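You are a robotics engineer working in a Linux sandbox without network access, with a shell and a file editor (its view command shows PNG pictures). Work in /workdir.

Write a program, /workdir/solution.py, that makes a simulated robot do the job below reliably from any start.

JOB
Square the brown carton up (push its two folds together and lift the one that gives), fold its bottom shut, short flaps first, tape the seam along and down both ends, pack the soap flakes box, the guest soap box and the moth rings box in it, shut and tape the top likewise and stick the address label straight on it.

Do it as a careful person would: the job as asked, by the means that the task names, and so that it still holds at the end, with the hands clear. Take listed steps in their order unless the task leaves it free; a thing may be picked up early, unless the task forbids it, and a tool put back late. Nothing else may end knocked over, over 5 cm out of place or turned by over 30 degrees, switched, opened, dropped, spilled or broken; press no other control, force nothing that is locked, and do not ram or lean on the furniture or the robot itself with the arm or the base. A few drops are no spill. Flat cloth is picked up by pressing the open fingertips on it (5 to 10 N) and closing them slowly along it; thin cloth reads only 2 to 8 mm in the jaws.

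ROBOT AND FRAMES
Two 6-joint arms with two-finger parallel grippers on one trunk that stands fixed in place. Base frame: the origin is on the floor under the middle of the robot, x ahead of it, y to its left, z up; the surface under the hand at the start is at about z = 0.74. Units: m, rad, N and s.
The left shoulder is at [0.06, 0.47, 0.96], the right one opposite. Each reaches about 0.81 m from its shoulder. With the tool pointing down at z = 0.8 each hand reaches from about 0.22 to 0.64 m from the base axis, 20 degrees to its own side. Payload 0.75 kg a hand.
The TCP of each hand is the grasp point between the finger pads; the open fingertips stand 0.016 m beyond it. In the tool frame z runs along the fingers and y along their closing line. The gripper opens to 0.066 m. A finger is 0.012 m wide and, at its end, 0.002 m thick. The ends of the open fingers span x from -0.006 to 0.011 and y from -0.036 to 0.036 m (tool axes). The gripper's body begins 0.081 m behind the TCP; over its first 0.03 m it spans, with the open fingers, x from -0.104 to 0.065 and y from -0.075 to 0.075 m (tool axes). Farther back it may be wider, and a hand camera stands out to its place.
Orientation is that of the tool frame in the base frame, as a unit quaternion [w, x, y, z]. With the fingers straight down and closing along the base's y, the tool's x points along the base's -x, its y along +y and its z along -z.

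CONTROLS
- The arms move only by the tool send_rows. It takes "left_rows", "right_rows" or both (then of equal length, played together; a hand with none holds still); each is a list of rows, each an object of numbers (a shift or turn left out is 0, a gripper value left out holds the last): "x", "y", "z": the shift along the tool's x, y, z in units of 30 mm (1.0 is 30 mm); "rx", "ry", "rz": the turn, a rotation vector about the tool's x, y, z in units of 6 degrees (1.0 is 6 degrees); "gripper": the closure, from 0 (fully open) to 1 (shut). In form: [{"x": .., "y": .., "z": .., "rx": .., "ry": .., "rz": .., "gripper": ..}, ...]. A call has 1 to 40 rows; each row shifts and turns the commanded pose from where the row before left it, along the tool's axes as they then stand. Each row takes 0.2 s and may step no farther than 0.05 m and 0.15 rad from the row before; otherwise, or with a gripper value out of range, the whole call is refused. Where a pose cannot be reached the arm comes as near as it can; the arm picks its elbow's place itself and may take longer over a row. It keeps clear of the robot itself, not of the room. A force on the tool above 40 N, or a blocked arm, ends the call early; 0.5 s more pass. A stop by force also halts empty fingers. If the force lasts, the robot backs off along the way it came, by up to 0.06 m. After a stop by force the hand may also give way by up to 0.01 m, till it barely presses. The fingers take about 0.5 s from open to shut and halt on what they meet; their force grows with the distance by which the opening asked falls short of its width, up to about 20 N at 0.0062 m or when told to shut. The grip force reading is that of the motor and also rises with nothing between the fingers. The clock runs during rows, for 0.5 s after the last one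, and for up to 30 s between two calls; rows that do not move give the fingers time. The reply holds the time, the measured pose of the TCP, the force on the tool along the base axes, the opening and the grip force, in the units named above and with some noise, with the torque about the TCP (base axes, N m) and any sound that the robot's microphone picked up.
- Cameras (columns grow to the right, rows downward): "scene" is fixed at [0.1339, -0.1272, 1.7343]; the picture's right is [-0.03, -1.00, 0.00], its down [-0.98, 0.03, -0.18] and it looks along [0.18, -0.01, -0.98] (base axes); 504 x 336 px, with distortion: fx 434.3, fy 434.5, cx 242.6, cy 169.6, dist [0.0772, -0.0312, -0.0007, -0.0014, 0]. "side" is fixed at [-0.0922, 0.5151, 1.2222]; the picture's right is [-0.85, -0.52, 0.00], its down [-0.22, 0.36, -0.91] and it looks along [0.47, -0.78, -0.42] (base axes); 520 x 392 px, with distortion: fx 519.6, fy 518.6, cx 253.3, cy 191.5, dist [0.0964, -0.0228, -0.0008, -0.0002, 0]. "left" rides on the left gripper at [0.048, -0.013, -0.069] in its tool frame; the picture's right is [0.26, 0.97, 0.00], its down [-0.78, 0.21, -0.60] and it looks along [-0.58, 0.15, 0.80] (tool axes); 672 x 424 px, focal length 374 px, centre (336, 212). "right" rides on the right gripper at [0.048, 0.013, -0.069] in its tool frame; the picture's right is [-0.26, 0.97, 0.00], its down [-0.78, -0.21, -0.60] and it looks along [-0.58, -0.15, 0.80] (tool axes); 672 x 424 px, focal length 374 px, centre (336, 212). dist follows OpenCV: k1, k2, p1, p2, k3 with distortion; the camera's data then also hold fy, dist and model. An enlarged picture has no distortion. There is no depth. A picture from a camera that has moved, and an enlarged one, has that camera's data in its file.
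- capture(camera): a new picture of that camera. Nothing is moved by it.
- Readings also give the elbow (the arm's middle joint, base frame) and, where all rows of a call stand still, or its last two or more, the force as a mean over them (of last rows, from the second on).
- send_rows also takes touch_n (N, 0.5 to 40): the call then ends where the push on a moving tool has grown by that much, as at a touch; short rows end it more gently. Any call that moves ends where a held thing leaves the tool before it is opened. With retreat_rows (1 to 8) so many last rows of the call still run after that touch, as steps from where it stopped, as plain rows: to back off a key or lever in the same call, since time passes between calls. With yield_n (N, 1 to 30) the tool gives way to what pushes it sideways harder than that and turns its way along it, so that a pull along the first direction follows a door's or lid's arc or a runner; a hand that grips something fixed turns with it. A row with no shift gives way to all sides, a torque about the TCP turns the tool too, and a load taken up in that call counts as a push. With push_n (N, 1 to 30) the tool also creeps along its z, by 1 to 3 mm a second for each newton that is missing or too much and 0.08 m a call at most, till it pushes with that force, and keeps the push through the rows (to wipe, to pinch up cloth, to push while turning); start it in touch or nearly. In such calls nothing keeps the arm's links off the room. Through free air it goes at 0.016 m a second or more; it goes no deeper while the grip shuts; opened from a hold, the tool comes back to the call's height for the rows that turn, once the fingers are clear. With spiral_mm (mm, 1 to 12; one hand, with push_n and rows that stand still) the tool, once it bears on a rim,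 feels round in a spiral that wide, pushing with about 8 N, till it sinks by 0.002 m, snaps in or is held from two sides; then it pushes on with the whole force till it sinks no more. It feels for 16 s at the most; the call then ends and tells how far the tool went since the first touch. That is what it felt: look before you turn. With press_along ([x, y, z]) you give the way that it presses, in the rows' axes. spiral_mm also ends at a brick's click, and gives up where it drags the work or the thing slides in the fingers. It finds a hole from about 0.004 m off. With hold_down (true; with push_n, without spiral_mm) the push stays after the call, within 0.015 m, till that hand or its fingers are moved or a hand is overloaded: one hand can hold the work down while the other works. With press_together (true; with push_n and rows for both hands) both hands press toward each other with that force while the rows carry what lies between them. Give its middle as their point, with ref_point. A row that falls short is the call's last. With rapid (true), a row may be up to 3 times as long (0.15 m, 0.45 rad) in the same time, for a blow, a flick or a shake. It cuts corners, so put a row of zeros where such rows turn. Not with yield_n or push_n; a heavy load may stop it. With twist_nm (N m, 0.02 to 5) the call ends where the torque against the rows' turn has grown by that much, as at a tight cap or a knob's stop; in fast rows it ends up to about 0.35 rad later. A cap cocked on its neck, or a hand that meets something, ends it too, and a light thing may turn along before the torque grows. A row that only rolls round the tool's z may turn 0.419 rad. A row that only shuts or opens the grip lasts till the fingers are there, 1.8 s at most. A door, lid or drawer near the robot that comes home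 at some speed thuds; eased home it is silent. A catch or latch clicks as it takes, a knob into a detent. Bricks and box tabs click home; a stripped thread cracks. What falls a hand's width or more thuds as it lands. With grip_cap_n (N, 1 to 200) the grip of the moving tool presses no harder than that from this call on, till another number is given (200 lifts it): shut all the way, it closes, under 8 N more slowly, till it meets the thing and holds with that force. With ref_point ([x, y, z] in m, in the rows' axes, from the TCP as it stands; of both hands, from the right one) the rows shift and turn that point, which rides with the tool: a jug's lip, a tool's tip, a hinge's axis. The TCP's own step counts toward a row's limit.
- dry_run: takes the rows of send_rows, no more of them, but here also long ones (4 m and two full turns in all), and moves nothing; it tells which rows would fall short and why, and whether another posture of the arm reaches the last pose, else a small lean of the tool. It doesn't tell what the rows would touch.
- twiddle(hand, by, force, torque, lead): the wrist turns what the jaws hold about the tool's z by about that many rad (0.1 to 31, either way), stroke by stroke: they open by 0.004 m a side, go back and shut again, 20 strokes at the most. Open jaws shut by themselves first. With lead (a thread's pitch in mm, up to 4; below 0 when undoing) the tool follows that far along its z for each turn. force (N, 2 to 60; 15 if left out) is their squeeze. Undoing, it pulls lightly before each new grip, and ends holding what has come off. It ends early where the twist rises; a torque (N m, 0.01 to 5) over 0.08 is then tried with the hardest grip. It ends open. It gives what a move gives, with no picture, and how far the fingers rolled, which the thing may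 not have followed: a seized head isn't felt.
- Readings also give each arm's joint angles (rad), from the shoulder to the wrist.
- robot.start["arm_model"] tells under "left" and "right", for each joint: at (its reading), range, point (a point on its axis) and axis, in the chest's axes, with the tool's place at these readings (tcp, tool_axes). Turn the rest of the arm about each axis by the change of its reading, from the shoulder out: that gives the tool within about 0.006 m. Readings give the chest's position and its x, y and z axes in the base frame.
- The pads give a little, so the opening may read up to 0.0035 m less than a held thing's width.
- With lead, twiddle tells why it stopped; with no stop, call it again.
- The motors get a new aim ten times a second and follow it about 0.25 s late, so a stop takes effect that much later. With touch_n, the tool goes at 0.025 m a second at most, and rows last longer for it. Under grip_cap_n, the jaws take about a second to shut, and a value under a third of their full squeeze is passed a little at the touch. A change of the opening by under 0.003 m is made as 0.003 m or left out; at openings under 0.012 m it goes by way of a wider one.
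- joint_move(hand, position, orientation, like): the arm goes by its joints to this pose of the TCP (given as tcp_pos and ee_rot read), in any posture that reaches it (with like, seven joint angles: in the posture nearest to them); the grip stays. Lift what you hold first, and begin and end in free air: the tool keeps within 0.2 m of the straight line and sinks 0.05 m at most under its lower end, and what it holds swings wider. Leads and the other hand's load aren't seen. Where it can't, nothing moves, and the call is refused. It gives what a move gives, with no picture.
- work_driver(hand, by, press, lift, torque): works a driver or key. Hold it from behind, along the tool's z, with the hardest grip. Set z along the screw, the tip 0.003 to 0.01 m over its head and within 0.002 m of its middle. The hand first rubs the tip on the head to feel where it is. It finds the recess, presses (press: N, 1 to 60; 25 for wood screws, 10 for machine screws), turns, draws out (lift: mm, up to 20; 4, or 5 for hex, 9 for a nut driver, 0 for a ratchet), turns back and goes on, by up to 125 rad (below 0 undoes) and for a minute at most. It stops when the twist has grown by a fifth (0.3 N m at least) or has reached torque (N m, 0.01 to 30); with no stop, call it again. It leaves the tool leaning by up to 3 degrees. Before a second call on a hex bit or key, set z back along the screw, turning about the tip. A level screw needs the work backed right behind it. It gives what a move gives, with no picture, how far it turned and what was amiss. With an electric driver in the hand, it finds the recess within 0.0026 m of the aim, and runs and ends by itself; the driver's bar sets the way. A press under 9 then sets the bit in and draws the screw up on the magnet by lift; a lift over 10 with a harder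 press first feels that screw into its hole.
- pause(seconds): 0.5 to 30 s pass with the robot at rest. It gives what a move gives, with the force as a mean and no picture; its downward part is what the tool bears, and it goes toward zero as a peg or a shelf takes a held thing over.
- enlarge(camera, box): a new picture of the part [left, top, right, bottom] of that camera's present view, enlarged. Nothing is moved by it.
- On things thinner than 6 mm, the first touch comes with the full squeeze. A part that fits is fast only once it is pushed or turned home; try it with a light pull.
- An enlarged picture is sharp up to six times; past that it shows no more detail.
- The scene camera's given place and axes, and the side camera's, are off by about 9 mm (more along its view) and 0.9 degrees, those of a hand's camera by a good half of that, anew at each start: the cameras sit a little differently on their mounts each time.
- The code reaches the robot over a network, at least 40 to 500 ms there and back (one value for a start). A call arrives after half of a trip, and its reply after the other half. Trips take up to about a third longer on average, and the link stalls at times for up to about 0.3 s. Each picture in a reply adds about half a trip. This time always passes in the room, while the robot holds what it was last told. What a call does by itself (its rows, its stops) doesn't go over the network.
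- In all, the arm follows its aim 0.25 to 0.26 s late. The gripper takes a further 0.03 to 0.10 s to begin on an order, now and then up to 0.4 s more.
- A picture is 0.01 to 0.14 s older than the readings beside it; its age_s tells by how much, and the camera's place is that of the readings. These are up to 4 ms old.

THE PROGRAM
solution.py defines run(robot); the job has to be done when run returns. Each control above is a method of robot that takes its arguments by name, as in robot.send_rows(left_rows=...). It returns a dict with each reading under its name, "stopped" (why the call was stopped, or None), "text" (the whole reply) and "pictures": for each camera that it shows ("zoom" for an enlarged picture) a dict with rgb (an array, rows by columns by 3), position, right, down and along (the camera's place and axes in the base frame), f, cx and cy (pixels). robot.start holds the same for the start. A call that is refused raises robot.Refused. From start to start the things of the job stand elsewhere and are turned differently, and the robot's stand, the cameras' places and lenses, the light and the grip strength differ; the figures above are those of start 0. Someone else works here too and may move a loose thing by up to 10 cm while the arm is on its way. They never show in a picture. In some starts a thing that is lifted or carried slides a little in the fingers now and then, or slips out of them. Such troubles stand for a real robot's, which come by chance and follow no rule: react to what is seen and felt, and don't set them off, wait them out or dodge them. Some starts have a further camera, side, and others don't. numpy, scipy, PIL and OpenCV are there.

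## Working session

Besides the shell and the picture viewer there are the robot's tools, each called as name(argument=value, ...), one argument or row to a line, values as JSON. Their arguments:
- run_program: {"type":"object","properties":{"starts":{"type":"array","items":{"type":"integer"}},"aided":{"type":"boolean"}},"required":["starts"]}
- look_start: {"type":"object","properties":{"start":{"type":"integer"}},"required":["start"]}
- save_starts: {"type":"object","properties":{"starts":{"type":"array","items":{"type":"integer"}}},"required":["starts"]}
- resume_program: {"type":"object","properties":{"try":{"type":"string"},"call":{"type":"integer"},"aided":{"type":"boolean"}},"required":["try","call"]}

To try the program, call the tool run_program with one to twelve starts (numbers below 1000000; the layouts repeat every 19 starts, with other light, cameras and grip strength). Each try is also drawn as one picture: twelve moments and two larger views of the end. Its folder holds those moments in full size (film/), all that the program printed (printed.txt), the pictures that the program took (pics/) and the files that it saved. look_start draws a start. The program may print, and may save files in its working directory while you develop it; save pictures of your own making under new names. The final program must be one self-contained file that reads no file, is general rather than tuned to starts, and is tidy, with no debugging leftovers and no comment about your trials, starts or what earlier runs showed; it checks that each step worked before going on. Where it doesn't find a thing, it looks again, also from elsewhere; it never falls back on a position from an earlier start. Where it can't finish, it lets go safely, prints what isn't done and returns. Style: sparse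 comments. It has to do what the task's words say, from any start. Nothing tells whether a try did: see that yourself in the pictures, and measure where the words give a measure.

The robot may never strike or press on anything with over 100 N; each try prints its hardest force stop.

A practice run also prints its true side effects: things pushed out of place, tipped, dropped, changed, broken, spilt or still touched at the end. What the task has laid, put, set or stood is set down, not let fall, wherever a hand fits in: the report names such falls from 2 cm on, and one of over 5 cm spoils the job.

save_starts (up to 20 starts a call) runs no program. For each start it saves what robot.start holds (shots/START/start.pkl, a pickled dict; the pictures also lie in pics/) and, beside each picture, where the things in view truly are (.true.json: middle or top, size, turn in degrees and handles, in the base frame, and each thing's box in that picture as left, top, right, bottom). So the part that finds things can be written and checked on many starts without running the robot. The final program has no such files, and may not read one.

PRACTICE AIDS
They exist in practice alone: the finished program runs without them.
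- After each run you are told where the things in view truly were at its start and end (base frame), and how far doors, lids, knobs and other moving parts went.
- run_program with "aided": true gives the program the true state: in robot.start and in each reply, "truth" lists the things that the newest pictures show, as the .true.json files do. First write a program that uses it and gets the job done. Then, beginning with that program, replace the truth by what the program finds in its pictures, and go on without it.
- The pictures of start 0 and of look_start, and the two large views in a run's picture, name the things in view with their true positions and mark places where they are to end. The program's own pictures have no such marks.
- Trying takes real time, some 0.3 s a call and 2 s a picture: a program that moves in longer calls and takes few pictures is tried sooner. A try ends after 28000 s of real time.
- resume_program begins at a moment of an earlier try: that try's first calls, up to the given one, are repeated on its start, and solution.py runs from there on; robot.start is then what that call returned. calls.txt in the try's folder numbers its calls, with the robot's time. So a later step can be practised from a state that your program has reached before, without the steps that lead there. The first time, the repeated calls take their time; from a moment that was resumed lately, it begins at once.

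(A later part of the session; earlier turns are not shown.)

```bash
cd /workdir; cat p/x_dev.py; cat tools/build.py; cat /tmp/lp.py; tail -60 runs/123_start155/calls.txt | cut -c1-200
```

```text
def run(robot):
    import resource, pickle, io, base64, time, traceback, zlib
    G = globals(); out = open('log.txt', 'w'); shots = []; looks = []; trace = []
    class Rec:
        def __init__(s, r): s.r = r; s.n = 0; s.Refused = r.Refused; s.start = r.start; s.truth = {}; s.tag = ''; s.clock = 0; s.drop = np.random.default_rng().uniform(*DROP) if DROP and not ('scene' in r.start.get('pictures', {}) and norm(vec(*r.start['pictures']['scene']['position']) - (0.0469, -0.0194, 2.073)) < 0.004) else None
        def __getattr__(s, k):
            def f(**kw):
                if DROP and s.drop is not None and k == 'send_rows' and 'right_rows' in kw and job.held:
                    for i, row in enumerate(kw['right_rows']):
                        s.drop -= 0.03 * math.hypot(row['x'], row['y'], row['z'])
                        if s.drop < 0:
                            s.drop = None; s.r.send_rows(right_rows=kw['right_rows'][:i] + [dict(row, gripper=0.4)]); s.r.send_rows(right_rows=[dict(gripper=1.0)])
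                            r = dict(s.r.pause(seconds=1.0), stopped='dropped'); s.n += 3
                            g = [t for t in s.r.capture(camera='scene').get('truth', []) if 'gun' in t['name']]; s.n += 1
                            print('DROPPED at', r['right_tcp_pos'], [(t['centre'], t['yaw'], t['tilt']) for t in g]); shots.append((s.n, 'scene', job.eyes.stated('scene'), NOTHING))
                            return r
                try: r = getattr(s.r, k)(**kw)
                except s.Refused as e: say('REFUSED', k, e); raise
                s.n += 1; s.clock = r.get('clock', s.clock)
                for t in r.get('truth') or []: s.truth[t['name']] = dict(t, call=s.n)
                if 'left_width' in r:
                    heard = [l for l in r['text'].split('\n') if l.startswith('heard')]
                    trace.append((s.n, s.tag, k, {a: b for a, b in r.items() if a not in ('truth', 'text', 'pictures')}, heard))
                    if k != 'pause' or heard or r.get('stopped'):
                        F = lambda h: np.round(r[h + '_wrist_force']).astype(int).tolist()
                        say('  ', s.tag, k[:5], *(f"{h[0].upper()}{F(h)} w{r[h + '_width'] * 1000:.1f}" for h in HANDS if h + '_rows' in kw or kw.get('hand') == h), *heard)
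                if r.get('stopped') or 'out of reach' in r['text']: say('STOP', k, r['stopped'], [l for l in r['text'].split('\n') if 'reach' in l])
                return r
            return f
    rec = Rec(robot)
    import builtins
    def say(*a): builtins.print(rec.n, *a, file=out, flush=True)
    class P(pickle.Pickler):
        def persistent_id(s, o):
            if o is rec: return '*'
            if callable(o) and G.get(getattr(o, '__name__', None)) is o and getattr(o, '__module__', None) == __name__: return o.__name__
    class U(pickle.Unpickler):
        def persistent_load(s, k): return rec if k == '*' else G[k]
    def dumps(o): b = io.BytesIO(); P(b).dump(o); return b.getvalue()
    import builtins; G['print'] = lambda *a: (say('NOTE', rec.tag, *a), builtins.print(rec.n, rec.tag, *a))
    locate0, best0 = locate, best_fit
    take0, refine0, search0, look0, do0, ready0, views0 = Eyes.take, refine, search, Worker.look, Worker.do, Worker.ready, Worker.views_of
    def take(s, name, box=None):
        v = take0(s, name, box); v.shot = len(shots); shots.append((rec.n, name, v.given, v.robot_shape)); return v
    def keep(f, views, cover): rec.fit = f.thing.but(), f.share, [v.shot for v in views], None, cover; return f
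    def locate1(thing, views, cover): return keep(locate0(thing, views, cover), views, cover)
    def best1(guesses, views, cover=NOTHING): return keep(best0(guesses, views, cover), views, cover)
    def show(t): return f'{t.x * 1000:.0f},{t.y * 1000:.0f},{t.yaw:.1f}' + (f' w{t.wall:.0f} n{t.near:.0f} r{t.right:.0f} f{t.far:.0f} l{t.left:.0f}' if isinstance(t, Carton) else '')
    def truth(t):
        T = {k: v for k, v in rec.truth.items() if v['call'] > rec.n - 5}; o = T.get({'carton': 'brown carton', 'tape gun': 'red tape gun'}.get(t.name, t.name))
        s = f"{o['centre']} {o['yaw']} t{o['tilt']}" if o else '-'
        if t.name == 'carton':
            end = 'top' if t.legs else 'bottom'; now = lambda k: '%.0f' % T['brown carton ' + k]['now'] if 'brown carton ' + k in T else '?'
            s += ' w' + now('left wall') + '/' + now('right wall') + ' ' + ' '.join(k[0].upper() + now(f'{k} {end} flap') for k in ('front', 'right', 'back', 'left'))
        return s
    def look(s, thing, *a, **k):
        before = thing.but(); rec.fit = None; first = len(shots)
        try: return look0(s, thing, *a, **k)
        finally:
            if rec.fit: looks.append((rec.n, rec.tag, before, thing.but(), rec.fit, dict(rec.truth), list(range(first, len(shots)))))
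            say(f'LOOK#{len(looks) - 1}', thing.name, show(before), '->', show(rec.fit[0]) if rec.fit else '', f'share {rec.fit[1]:.2f}' if rec.fit else '', ''.join(shots[i][1][0] for i in range(first, len(shots))), '| T', truth(thing))
    def do(s, phase, *strokes, **k): rec.tag = strokes[0].make.__name__ + '.' + phase; return do0(s, phase, *strokes, **k)
    def ready(s, *strokes, **k):
        rec.tag = 'to ' + strokes[0].make.__name__
        try: return ready0(s, *strokes, **k)
        finally: say('READY', *(f'{t.make.__name__} {t.hand} {t.variant} {1000 * (t.slack or 0):.0f}' for t in strokes))
    measure0 = Job.measure_gun; rec.best = 0
    def refine1(*a): f = refine0(*a); rec.best = max(rec.best, f.share); return f
    G['refine'] = refine1
    def measure(s):
        before = s.held.but(); first = len(shots); rec.best = 0
        try: return measure0(s)
        finally:
            h = s.held; g = rec.truth.get('red tape gun'); p, R = s.arms.pose('right'); t = ''
            if g and g.get('handles'):
                a, d = R.T @ (np.array(g['handles'][0]) - p), R.T @ (np.array(g['centre']) - g['handles'][0]); t = (a * 1000).round(), round(math.degrees(math.atan2(-d[0], d[2])), 1)
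            if h and len(shots) > first:
                say(f'GUN#{len(looks)} {h.x * 1000:.1f},{h.y * 1000:.1f},{h.z * 1000:.1f} swing {h.swing:.1f} share {rec.best:.2f} | T', t)
                looks.append((rec.n, rec.tag, before, h.but(), None, dict(rec.truth), list(range(first, len(shots)))))
    Eyes.take, Worker.look, Worker.do, Worker.ready, Job.measure_gun, G['locate'], G['best_fit'] = take, look, do, ready, measure, locate1, best1
    recover0, seek0 = Job.recover, Worker.seek
    def recover(s):
        rec.tag = 'recover'; recover0(s); say('RECOVERED', *(f'{t.name[:4]} {show(t)} T {truth(t)};' for t in s.things.values()))
    def seek(s, t, v):
        try: seek0(s, t, v)
        finally: say('SEEK', t.name, show(t), getattr(t, 'size', ''), '| T', truth(t))
    Job.recover, Worker.seek = recover, seek
    if RESUME and robot.start.get('clock') != 0:
        r = robot.pause(seconds=0.5); far = lambda j: sum(np.abs(np.subtract(j[0].arms.last[h + '_joint angles'], r[h + '_joint angles'])).sum() for h in HANDS)
        job, first, rec.n = min((U(io.BytesIO(zlib.decompress(base64.b64decode(b)))).load() for b in RESUME), key=far); rec.n += 1
    else:
        job, first = Job(rec), 0
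    say('LIMITS', *(resource.getrlimit(k) for k in (resource.RLIMIT_AS, resource.RLIMIT_DATA, resource.RLIMIT_CPU)))
    t0 = time.time(); status = 'finished'
    try:
        for i, (what, step, *args) in list(enumerate(job.steps()))[first:first + 1 if LAST == 0 else LAST]:
            open(f'state{i}.pkl', 'wb').write(dumps((job, i, rec.n))); say(f'STEP {i} {what} clock {rec.clock:.0f} real {time.time() - t0:.0f} MB {resource.getrusage(0).ru_maxrss // 1024}')
            job.attempt(step, *args)
        open(f'state{i + 1}.pkl', 'wb').write(dumps((job, i + 1, rec.n)))
    except Exception as e:
        status = f'{i} {what}: {e!r}'; say('FAILED', rec.tag, traceback.format_exc()[-700:])
        try: job.arms.pause(); [job.eyes.take(n) for n in (*job.eyes.fixed, *HANDS)]
        except Exception: pass
    finally:
        open('data.pkl', 'wb').write(dumps(dict(shots=shots, looks=looks, trace=trace, fix=job.eyes.fix, white=job.eyes.white, truth=rec.truth)))
    builtins.print(status, f'| call {rec.n} real {time.time() - t0:.0f} MB {resource.getrusage(0).ru_maxrss // 1024}')
"""build.py final | dev [LAST] [RUN:STEP ...]"""
import sys,glob,base64,zlib,re
a=sys.argv[1:]; src=''.join(open(f).read() for f in sorted(glob.glob('/workdir/p/[a-l]_*.py')))
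if a[0]=='final': src+=open('/workdir/p/m_run.py').read()
else:
    R=[]; last=[x for x in a[1:] if x.isdigit()]; drop=[x[5:] for x in a if x.startswith('drop=')]
    for run,step in (x.split(':') for x in a[1:] if ':' in x and '=' not in x):
        d=f'/workdir/runs/{run}'; R.append(base64.b64encode(zlib.compress(open(f'{d}/state{step}.pkl','rb').read())).decode())
        print('try',run,'call',re.search(rf'^(\d+) STEP {step} .*',open(d+'/log.txt').read(),re.M).group(0))
    src+=''.join(open(x[6:]).read() for x in a if x.startswith('patch='))
    src+=f'DROP={drop[0] if drop else None}\nRESUME={R!r}\nLAST={last[0] if last else None}\n'+open('/workdir/p/x_dev.py').read()
compile(src,'solution.py','exec'); open('/workdir/solution.py','w').write(src); print(len(src.split('\n')),'lines')
import sys,glob,cv2,json,numpy as np
from PIL import Image
run=sys.argv[1]; d=f'/workdir/runs/{run}'
F=sorted(glob.glob(d+'/pics/*.png'),key=lambda f:int(f.split('/')[-1].split('_')[0]))
if len(sys.argv)==2: print(' '.join(f.split('/')[-1].replace('_','')[:-4].rstrip('abcdefghijklmnopqrstuvwxyz')+f.split('_')[-1][0] for f in F))
else:
    cols=int(sys.argv[2]); ims=[]
    for n in sys.argv[3:]:
        f=[f for f in F if int(f.split('/')[-1].split('_')[0])==int(n)][0]
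        im=cv2.resize(np.array(Image.open(f).convert('RGB')),(440,285),interpolation=cv2.INTER_AREA); cv2.putText(im,f.split('/')[-1][:-4],(5,20),0,0.55,(255,255,0),2); ims.append(im)
    ims+=[ims[0]*0]*(-len(ims)%cols)
    Image.fromarray(np.vstack([np.hstack(ims[i:i+cols]) for i in range(0,len(ims),cols)])).save('/workdir/view/a.png')
453 1094.7 s enlarge
454 1095.5 s enlarge
455 1096.3 s enlarge
456 1107.4 s send_rows
457 1109.0 s send_rows
458 1110.6 s send_rows
459 1112.2 s send_rows
460 1113.9 s pause
461 1114.4 s enlarge
462 1115.2 s enlarge
463 1116.0 s enlarge
464 1116.8 s enlarge
465 1128.5 s send_rows
466 1132.8 s send_rows
467 1134.3 s pause
468 1134.8 s enlarge
469 1135.5 s capture
470 1136.2 s capture
471 1141.5 s send_rows
472 1150.4 s send_rows
473 1152.0 s pause
474 1152.4 s capture
475 1153.2 s capture
476 1162.5 s send_rows
477 1163.8 s send_rows
478 1165.3 s pause
479 1165.9 s capture
480 1166.6 s capture
481 1171.4 s send_rows
482 1176.4 s send_rows
483 1177.9 s pause
484 1178.4 s enlarge
485 1179.1 s enlarge
486 1179.9 s enlarge
487 1180.7 s enlarge
488 1187.8 s send_rows
489 1192.1 s send_rows
490 1193.6 s pause
491 1194.2 s enlarge
492 1194.9 s capture
493 1195.8 s capture
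494 1198.8 s send_rows
495 1201.9 s send_rows
496 1203.4 s pause
497 1203.9 s capture
498 1204.6 s capture
499 1213.5 s send_rows
500 1217.3 s send_rows
501 1218.9 s pause
502 1219.4 s capture
503 1220.1 s capture
504 1226.3 s send_rows
505 1232.4 s send_rows
506 1233.9 s pause
507 1234.6 s enlarge
508 1235.3 s enlarge
509 1236.0 s enlarge
510 1236.7 s enlarge
511 1248.1 s send_rows
512 1249.8 s send_rows
```

```bash
cd /workdir; python /tmp/lp.py 123_start155; sed -n 175,290p runs/123_start155/calls.txt | awk '{printf "%s:%s ", $1, substr($4,1,4)}'; ls runs/123_start155 runs/123_start155/film
```

```text
000s 000l 000r 000s 006z 008z 009z 010z 011z 012z 013z 014z 018r 022r 026r 030r 034r 039r 043r 047r 051r 055r 060r 065l 069l 073l 077l 080l 084l 088l 091l 096l 100l 105l 109l 110r 114z 115l 118z 119l 133z 134l 139z 140l 143z 144l 158z 159l 163z 164l 168z 169l 182z 183l 189z 190l 191r 200z 201l 202r 206z 207l 208r 229z 230l 231r 243z 244l 245r 255z 256l 257r 279z 280z 281z 282z 287z 288l 289r 293l 294r 298l 299r 303z 304z 305z 306z 310z 312l 313r 317l 318r 323l 324r 329z 330z 331z 332z 339z 340z 341z 342z 346z 347l 348r 353l 354r 358l 359r 363z 364z 365z 366z 371z 372l 373r 377l 378r 383l 384r 389z 390z 391z 392z 398z 399z 400z 401z 406z 407l 408r 412l 413r 416l 417r 422z 423z 424z 425z 429z 430l 431r 435l 436r 442l 443r 447z 448z 449z 450z 456z 457z 458z 459z 464z 465l 466r 470l 471r 475l 476r 480z 481z 482z 483z 488z 489l 490r 494l 495r 500l 501r 506z 507z 508z 509z 515z 516z 517z 518z 522z 523l 524r 529l 530r 534l 535r 539z 540z 541z 542z 546z 547l 548r 552l 553r 558l 559r 563z 564z 565z 566z
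175:send 176:send 177:send 178:send 179:send 180:send 181:send 182:send 183:send 184:send 185:send 186:send 187:send 188:send 189:send 190:send 191:send 192:paus 193:enla 194:capt 195:capt 196:send 197:send 198:join 199:send 200:send 201:send 202:send 203:send 204:send 205:paus 206:enla 207:capt 208:capt 209:send 210:send 211:join 212:send 213:send 214:join 215:send 216:paus 217:enla 218:capt 219:capt 220:send 221:send 222:send 223:send 224:send 225:send 226:send 227:send 228:join 229:send 230:join 231:send 232:send 233:send 234:join 235:send 236:send 237:send 238:paus 239:enla 240:enla 241:enla 242:enla 243:send 244:send 245:paus 246:enla 247:capt 248:capt 249:send 250:send 251:paus 252:capt 253:capt 254:send 255:paus 256:capt 257:capt 258:send 259:send 260:paus 261:enla 262:enla 263:enla 264:enla 265:send 266:send 267:paus 268:enla 269:capt 270:capt 271:send 272:send 273:paus 274:capt 275:capt 276:send 277:send 278:send 279:paus 280:capt 281:capt 282:send 283:send 284:paus 285:enla 286:enla 287:enla 288:enla 289:send 290:send runs/123_start155:
calls.txt
film
film.png
pics
printed.txt
solution.py

runs/123_start155/film:
00_0s.png
01_35s.png
02_77s.png
03_125s.png
04_180s.png
05_295s.png
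06_411s.png
07_571s.png
08_788s.png
09_925s.png
10_1092s.png
11_1250s.png
```

```bash
cd /workdir; cat p/e_things.py; sed -n 1,178p p/f_fitting.py
```

```text
# ---------------------------------------------------------------- models of the things

# A colour is a hue relative to the table's, the range of its strength, and the range of its brightness.
CARD = (0.19, 0.24, (0.75, 2.5), (-2.2, 0.4))
RED = (0.94, 0.0, (0.55, 1.3), (-2.2, 0.2))
ORANGE = (0.38, 0.65, (0.7, 1.4), (-2, 0.2))
WHITE = (-0.02, -0.06, (0, 1.5), (0.16, 1))
DARK = (-0.08, -0.12, (0, 2), (-3, -0.8))
BOXES = {'soap flakes box': ((0.05, 0.085, 0.06), (-0.37, -0.52, (0.6, 1.7), (-2, 0.3))),
         'guest soap box': ((0.045, 0.075, 0.04), (0.36, -0.22, (0.6, 1.7), (-2, 0.4))),
         'moth rings box': ((0.048, 0.048, 0.062), (-0.45, 0.29, (0.55, 1.7), (-2, 0.3)))}
LENGTH, WIDTH, HEIGHT, FLAP, BOARD = 0.21, 0.15, 0.096, 0.0755, 0.003
SIDES = {'near': -Y, 'right': X, 'far': Y, 'left': -X}
PLACE = dict(x=0.008, y=0.008, yaw=4)


class Thing:
    """A model that can be fitted to pictures: a shape(), a colour for each of its solids, a place and a turn.

    z is the level of what it stands on, height that of its origin above it; doubts are the values that a look may change.
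    """
    x = y = yaw = height = 0.0
    z, doubts = TABLE, PLACE

    def __init__(self, **values):
        vars(self).update(values)

    def but(self, **values):
        return type(self)(**{**vars(self), **values})

    def become(self, other, **values):
        vars(self).update(vars(other), **values)

    @property
    def axes(self):
        return np.array([self.ex, self.ey, Z]).T

    @property
    def ex(self):
        return vec(cos(self.yaw), sin(self.yaw), 0)

    @property
    def ey(self):
        return vec(-sin(self.yaw), cos(self.yaw), 0)

    def at(self, x=0.0, y=0.0, z=0.0):
        return vec(self.x, self.y, self.z + self.height) + self.axes @ vec(x, y, z)

    def solids(self):
        return placed(self.shape(), self.at(), self.axes)

    def bulk(self):
        return self.solids()

    def screen(self):
        """Parts that are not fitted but hide others."""
        return NOTHING

    def middle(self):
        return self.solids()[:, 0].mean(0)

    def distance(self, other):
        return norm(corners(self.solids()) - corners(other.solids())).mean()

    def variants(self):
        """How the thing may lie when it has to be looked for anew."""
        return [self]

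    def towards(self, other, share):
        return self.but(**{key: getattr(self, key) + share * (getattr(other, key) - getattr(self, key))
                           for key in ('x', 'y', 'yaw')})


class Box(Thing):
    """Its x runs across the faces by which it is gripped."""

    def shape(self):
        return solid(self.size[2] / 2 * Z, vec(*self.size) / 2)

    def variants(self):
        sizes = dict.fromkeys((*sorted(np.delete(self.size, up)), self.size[up]) for up in (2, 1, 0))
        return [self.but(size=size, yaw=self.yaw + turn, height=0.0) for size in sizes for turn in (0, 90)]


class Label(Thing):
    name, colours, height = 'address label', [WHITE], 0.075

    def shape(self):
        return solid(0 * Z, (0.0382, 0.0575, 0.0002))


class Feeder(Label):
    """With the label on it, which juts out along -y."""
    name, colours = 'label feeder', [WHITE, DARK]

    def shape(self):
        return joined([super().shape(), block((-0.059, -0.0236, -0.0005), (0.059, 0.0828, -0.075))])


def disc(centre, radius, half, n):
    return joined(solid(centre, (radius, radius * math.tan(math.pi / 2 / n), half), rot(Z, 180 * k / n)) for k in range(n))


GUN_HANDLE = 0.023


class Gun(Thing):
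    """Its origin is the middle of the handle; x points ahead, and the roller lies toward -y.

    After a fall it may be flipped over, or stand on its roll, pitched down onto its nose.
    """
    name, colours, flipped, pitch = 'tape gun', [RED] + [ORANGE] * 6 + [RED] * 4, False, 0
    HANDLE, ROLL, ROLLER = solid(0 * Z, (0.0643, 0.0096, 0.0143)), vec(0.1238, 0.0275, 0), vec(0.229, -0.035, 0)
    SHAPE = joined([HANDLE, disc(ROLL, 0.052, 0.024, 6), disc(ROLL, 0.0355, 0.025, 4)])
    BULK = joined([HANDLE, disc(ROLL, 0.052, 0.029, 4), solid(vec(0.187, -0.021, 0), (0.057, 0.014, 0.029), rot(Z, -18))])
    PLATE_AND_STRIP = joined([block((0.045, -0.026, -0.029), (0.17, 0.043, -0.026)),
                              solid(vec(0.19, -0.002, -0.028), (0.05, 0.025, 0.002), rot(Z, -30)),
                              solid(vec(0.195, 0.015, 0), (0.045, 0.002, 0.025), rot(Z, -55))])

    @property
    def height(self):
        return 0.052 - (self.lie() @ self.ROLL)[2] if self.pitch else 0.021 if self.flipped else 0.029

    @property
    def doubts(self):
        return dict(PLACE, pitch=5) if self.pitch else PLACE

    def lie(self):
        return rot(Y, self.pitch) @ rot(X, -90) if self.pitch else rot(Y, -3.5) @ rot(X, 180) if self.flipped else np.eye(3)

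    def shape(self):
        return placed(self.SHAPE, 0 * Z, self.lie())

    def bulk(self):
        return placed(self.BULK, self.at(), self.axes @ self.lie())

    def roll_top(self):
        return self.at(*self.lie() @ self.ROLL) + 0.026 * Z

    def screen(self):
        return placed(self.PLATE_AND_STRIP, self.at(), self.axes @ self.lie()) if self.flipped or self.pitch else NOTHING

    def variants(self):
        return [self.but(yaw=yaw, flipped=flipped, pitch=pitch)
                for flipped, pitch in ((False, 0), (True, 0), (False, 47)) for yaw in range(-150, 181, 30)]


class HeldGun(Gun):
    """The gun hanging from the right hand: x, y, z are in the tool's frame; it swings about y and gives about x."""
    z = swing = give = 0.0
    tool, doubts = (0 * Z, np.eye(3)), dict(x=0.002, z=0.005, swing=4, give=2)

    def in_hand(self):
        return vec(self.x, self.y, self.z), rot(Y, -self.swing) @ rot(X, -self.give) @ rot(Y, -90)

    def roller(self):
        origin, turn = self.in_hand()
        return origin + turn @ self.ROLLER

    def load(self):
        return placed(self.BULK, *self.in_hand())

    def solids(self):
        return placed(placed(self.shape(), *self.in_hand()), *self.tool)


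@functools.lru_cache(64)
def carton_shape(lying, wall, legs, *flaps):
    slant = vec(cos(wall), sin(wall), 0)
    first = vec(-LENGTH / 2, BOARD, 0) if lying else -LENGTH / 2 * X - WIDTH / 2 * slant
    folds = [first, first + LENGTH * X, first + LENGTH * X + WIDTH * slant, first + WIDTH * slant, first]
    upper = HEIGHT / 2 if lying else 0
    parts = []
    for side, flap, a, b in zip(SIDES, flaps, folds, folds[1:]):
        along, long = unit(b - a), side in ('near', 'far')
        out, half = cross(along, Z), norm(b - a) / 2
        middle = (a + b) / 2 + out * BOARD / 2 + (upper - HEIGHT / 2) * Z
        parts.append(solid(middle, (half + BOARD * long, BOARD / 2, HEIGHT / 2), np.column_stack([along, out, Z])))
        for up, angle in ((Z, flap), (-Z, legs)):
            way = up * cos(angle) - out * sin(angle)
            hinge = middle + up * (HEIGHT / 2 - (0 if long else 0.0035))
            parts.append(solid(hinge + way * FLAP / 2, (half - 0.001, BOARD / 2, FLAP / 2),
                               np.column_stack([along, cross(way, along), way])))
    return placed(joined(parts), 0 * Z, rot(X, 90 * lying))


class Carton(Thing):
    """x points to the right. Lying, the origin is on the table under the lowest wall; standing, amid the upper opening.

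    The named flaps are those of the end being worked on, from 0 (straight on) to 90 (folded); legs are the other four.
    """
    name, colours = 'carton', [CARD] * 12
    lying, wall, legs = True, 2.0, 0.0
    near = right = far = left = 0.0

    @property
    def height(self):
        return 0 if self.lying else 0.098 if self.legs else 0.172

    @property
    def doubts(self):
        if self.lying:
            return PLACE if self.wall < 6 else dict(PLACE, wall=5, left=8) if self.wall > 70 else dict(PLACE, wall=5)
        return dict(PLACE, wall=3, **dict.fromkeys(SIDES, 8))

    def variants(self):
        if self.legs or not self.lying:
            return [self]
        return [self.but(wall=wall, left=44 * (wall == 84)) for wall in (2, 12, 25, 38, 50, 65, 84)]

    def shape(self):
        return carton_shape(self.lying, self.wall, self.legs, self.near, self.right, self.far, self.left)

    def screen(self):
        return solid(self.at(z=-0.065), (0.104, 0.074, 0.03), self.axes) if self.legs and not self.lying else NOTHING

    def flaps(self, shorts, longs):
        return self.but(left=shorts, right=shorts, near=longs, far=longs)

    def holds(self, thing):
        return not self.lying and (np.abs((thing.at() - self.at()) @ self.axes)[:2] < (LENGTH / 2, WIDTH / 2)).all()

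    def out(self, side):
        return self.axes @ SIDES[side]

    def on_flap(self, side, angle, reach, off=0.0):
        """A point of a flap's outer face at a fold angle, reach from the crease and off above the face."""
        half, drop = ((WIDTH + BOARD) / 2, 0) if side in ('near', 'far') else ((LENGTH + BOARD) / 2, 0.0035)
        off += 0.0017
        return (self.at(z=reach * cos(angle) + off * sin(angle) - drop)
                + self.out(side) * (half - reach * sin(angle) + off * cos(angle)))


# ---------------------------------------------------------------- fitting models to pictures

EDGE_LINES = np.array([(np.insert(signs, k, 0), np.eye(3)[k]) for k in range(3) for signs in itertools.product((-1, 1), repeat=2)])


class Edges:
    """Points on the edges of a model that a view should show, with the solid seen on either side of them."""

    def __init__(self, thing, view, spacing=0.01, cover=NOTHING):
        solids = thing.solids()
        eye = np.einsum('kij,kj->ki', solids[:, 1:4], view.eye - solids[:, 0])
        facing = (EDGE_LINES[:, 0] * eye[:, None] > solids[:, None, 4]).any(2)
        count = np.round(2 * solids[:, 4] @ EDGE_LINES[:, 1].T / spacing + 0.1).astype(int) * facing
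        part, line = np.divmod(np.repeat(np.arange(count.size), count.ravel()), 12)
        along = np.concatenate([(np.arange(n) + 0.5) / n * 2 - 1 for n in count.ravel()])
        self.part, self.local = part, EDGE_LINES[line, 0] + EDGE_LINES[line, 1] * along[:, None]
        self.points = self.on(solids)
        across = cross(unit(self.points - view.eye), solids[part, 1 + line // 4])
        self.across, pixels = unit(across + 1e-9), view.project(self.points)
        self.keep(view.inside(pixels, 6) & (norm(across) > 0.3))
        self.keep(~view.covered[tuple(view.project(self.points).astype(int).T[::-1])])
        self.keep(cast(view.eye, self.points, joined([solids, cover, thing.screen()]))[2] > -0.0015)
        (one, normal_one, past_one), (two, normal_two, past_two) = (
            cast(view.eye, self.points + side * self.across, solids) for side in (-0.0007, 0.0007))
        self.sides, self.outer = np.column_stack([one, two]), (one < 0) != (two < 0)
        unlike = np.array([[a != b for a in thing.colours] for b in thing.colours])[one, two]
        crease = (np.abs((normal_one * normal_two).sum(1)) < 0.8) | (np.abs(past_one - past_two) > 0.02)
        self.outer |= unlike & (one >= 0)
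        self.keep(self.outer | crease & (one >= 0))

    def keep(self, which):
        vars(self).update({key: value[which] for key, value in vars(self).items()})

    def on(self, solids):
        own = solids[self.part]
        return own[:, 0] + np.einsum('ni,nij->nj', self.local * own[:, 4], own[:, 1:4])

    def evidence(self, thing, view, offsets):
        """How much the picture looks like each edge, at even offsets across it."""
        step = offsets[1] - offsets[0]
        pixel = np.median(norm(self.points - view.eye)) / view.f
        k = max(1, round(pixel / step))
        wide = offsets[0] + step * np.arange(-2 * k, len(offsets) + 2 * k)
        points = self.points[:, None] + wide[:, None] * self.across[:, None]
        tint = view.read(view.tints, points)
        slope = norm((tint[:, 3 * k:-k] - tint[:, k:-3 * k]) * [1.5, 1.5, 1])
        shares = {colour: view.read(view.share(colour), points) / 2 + 0.5 for colour in set(thing.colours)}
        shares, n = np.array([shares[colour] for colour in thing.colours]), np.arange(len(points))
        fits = 1.0
        for (own, other), part in zip((self.sides.T, self.sides.T[::-1]), (slice(0, -4 * k), slice(4 * k, None))):
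            fits = fits * np.where(own[:, None] >= 0, shares[own, n], 1 - shares[other, n])[:, part]
        near_best = cv2.dilate(slope, np.ones((1, 4 * k + 1)))
        return (slope / (near_best + 1e-6)) ** 4 * slope / (slope + 0.08) * (0.1 + fits) * np.where(self.outer, 1, 0.6)[:, None]


def search(thing, views, reach, turn, cover=NOTHING):
    """The place and turn within some range at which the model's colours fit best, and how well, from -1 to 1."""
    random, radius = np.random.default_rng(0), np.ptp(corners(thing.solids())[..., :2], axis=(0, 1)).max() / 2
    blur = min(max(reach / 3, 0.006), 0.025, 0.6 * radius)
    centre = thing.middle()
    shifts, turns = sweep(-reach, reach, blur / 2), sweep(-turn, turn, math.degrees(blur / radius) / 1.5)
    shifts = np.array(list(itertools.product(shifts, shifts, [0])))
    score, total = np.zeros((len(turns), len(shifts))), 1e-9
    for view in views:
        edges = Edges(thing, view, 0.006, cover)
        edges.keep(edges.outer)
        if len(edges.points) < 5:
            continue
        which = random.integers(len(edges.points), size=240)
        points = edges.points[which] + random.uniform(-1.5 * blur, 1.5 * blur, (240, 1)) * edges.across[which]
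        hit = cast(view.eye, points, thing.solids())[0]
        colour_of, sign = np.where(hit < 0, edges.sides[which].max(1), hit), np.where(hit < 0, -1., 1.)
        weight = len(edges.points) / 240
        total += len(edges.points)
        for colour in set(thing.colours):
            own = np.array([colour == other for other in thing.colours])[colour_of]
            for i, angle in enumerate(turns if own.any() else ()):
                spots = centre + (points[own] - centre) @ rot(Z, angle).T + shifts[:, None]
                score[i] += weight * view.read(view.share(colour), spots) @ sign[own]
    score = score / total - 0.01 * norm(shifts) / reach - 0.01 * np.abs(turns)[:, None] / turn
    i, j = np.unravel_index(score.argmax(), score.shape)
    x, y, _ = centre + shifts[j] + rot(Z, turns[i]) @ (thing.at() - centre)
    thing = thing.but(x=x, y=y, yaw=thing.yaw + turns[i])
    if blur > 0.008:
        return search(thing, views, blur * 0.9, math.degrees(blur / radius), cover)
    return thing, score[i, j]


Fit = collections.namedtuple('Fit', 'thing share score')


def refine(thing, views, spread, cover=NOTHING):
    """Fits the values named in spread to the pictures' edges; tells the share of the outline found, and a score of all edges."""
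    keys, first = list(spread), vec(*(getattr(thing, key) for key in spread))
    overhead = 0.002 + 0.01 * max(thing.middle()[2] - 0.85, 0)
    doubt = vec(*spread.values(), *(0.001 if view.name in HANDS else overhead for view in views for _ in 'uv'))
    change = np.zeros(len(doubt))
    for reach, blurs in ((0.012, (0.005, 0.003)), (0.006, (0.002, 0.0012)), (0.004, (0.001, 0.0007))):
        offsets, rows, evidence, outer = np.linspace(-reach, reach, 25), [], [], []
        nudged = [thing.but(**{key: getattr(thing, key) + 0.01 * spread[key]}).solids() for key in keys]
        for i, view in enumerate(views):
            edges = Edges(thing, view, cover=cover)
            if len(edges.points) > 3:
                J = np.zeros((len(edges.points), len(doubt)))
                J[:, :len(keys)] = np.transpose([((edges.on(solids) - edges.points) * edges.across).sum(1) / 0.01 for solids in nudged])
                own = slice(len(keys) + 2 * i, len(keys) + 2 * i + 2)
                J[:, own] = edges.across @ view.axes[:, :2] * doubt[own]
                edges.points = edges.points + edges.across * (J[:, own] @ change[own])[:, None]
                rows.append(J)
                evidence.append(edges.evidence(thing, view, offsets))
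                outer.append(edges.outer)
        if not rows:
            return Fit(thing, 0.0, 0.0)
        J, evidence, outer, step = np.concatenate(rows), np.concatenate(evidence), np.concatenate(outer), 0 * change
        for blur in np.repeat(blurs, 5):
            likely = evidence * np.exp(-0.5 * ((offsets - (J @ step)[:, None]) / blur) ** 2)
            mass = likely.sum(1) + 1e-9
            weighted = J.T * (mass / (mass + 0.4)) / (3 * blur) ** 2
            step = np.linalg.solve(weighted @ J + np.eye(len(doubt)), weighted @ (likely @ offsets / mass) - change)
        change += step
        thing = thing.but(**dict(zip(keys, first + (change * doubt)[:len(keys)])))
    found = (evidence * (np.abs(offsets - (J @ step)[:, None]) < 0.002)).max(1) > 0.25
    return Fit(thing, found[outer].sum() / (outer.sum() + 5), found.sum() - 0.5 * len(found))


def best_fit(guesses, views, cover=NOTHING):
    return max((refine(guess, views, guess.doubts, cover) for guess in guesses), key=lambda fit: fit.score)


def locate(thing, views, cover):
    """Fits a thing near where it is thought to be and, unless that fits well, within a hand's length of there."""
    fits = []
    for reach, turn in ((0.018, 8), (0.13, 45)):
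        fits.append(best_fit([search(thing, views, reach, turn, cover)[0]], views, cover))
        if fits[-1].share > 0.8:
            break
    return max(fits, key=lambda fit: fit.score)


def overlap(carton, views):
    """How many square centimetres of the carton's outline are filled with its colour, less those that are not."""
    total = 0
    for view in views:
        mask = np.zeros(view.rgb.shape[:2], np.uint8)
        for points in corners(carton.solids()):
            cv2.fillConvexPoly(mask, cv2.convexHull(view.project(points).astype(np.int32)), 1)
        total += view.share(CARD)[mask > 0].sum() * (100 * norm(carton.middle() - view.eye) / view.f) ** 2
    return total


def fit_flaps(carton, views, cover, sides=('near', 'far', 'left', 'right') * 2):
    """Tries flaps of a standing carton at all their likely angles."""
    for side in sides:
        beneath = side in HANDS and max(carton.near, carton.far) > 30
        angles = (-25, 0, 88) if beneath else (getattr(carton, side), -25, 0, 25, 50, 88)
        fits = (refine(carton.but(**{side: angle}), views, carton.doubts, cover) for angle in angles)
        carton = max(fits, key=lambda fit: fit.score + 0.5 * overlap(fit.thing, views)
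                     + 10 * (abs(getattr(fit.thing, side) - getattr(carton, side)) < 12)).thing
    return carton


def bare_ends(c, views):
    """The halves of the seam on which, or below whose end, no tape is seen."""
    bare = []
    for end, sign in SIDE.items():
        lane = [(x, 0.002, Z) for x in sweep(0, 0.096, 0.008)] + [(0.1085, -z, sign * c.ex) for z in sweep(0.008, 0.036, 0.007)]
        points = np.array([[c.at(sign * x, y, z) for y in (-0.012, 0.012, -0.045, 0.045)] for x, z, _ in lane])
        normals, taped = np.array([normal for *_, normal in lane]), False
        for view in views:
            tint = view.read(cv2.blur(view.tints, (3, 3)), points)[..., :2] @ unit(vec(*ORANGE[:2]))
            clear = view.read(np.float32(~view.covered), points).min(1) > 0.9
            facing = (unit(view.eye - points[:, 0]) * normals).sum(1) > 0.3
            taped = taped | clear & facing & (tint[:, :2].min(1) - tint[:, 2:].mean(1) > 0.16)
        if not taped.all():
            bare.insert(0, end)
    return bare
```

```bash
cd /workdir; python /tmp/lp.py 123_start155 3 243 244 245 255 256 257 287 288 289 293 294 298
```

```text
(no output)
```

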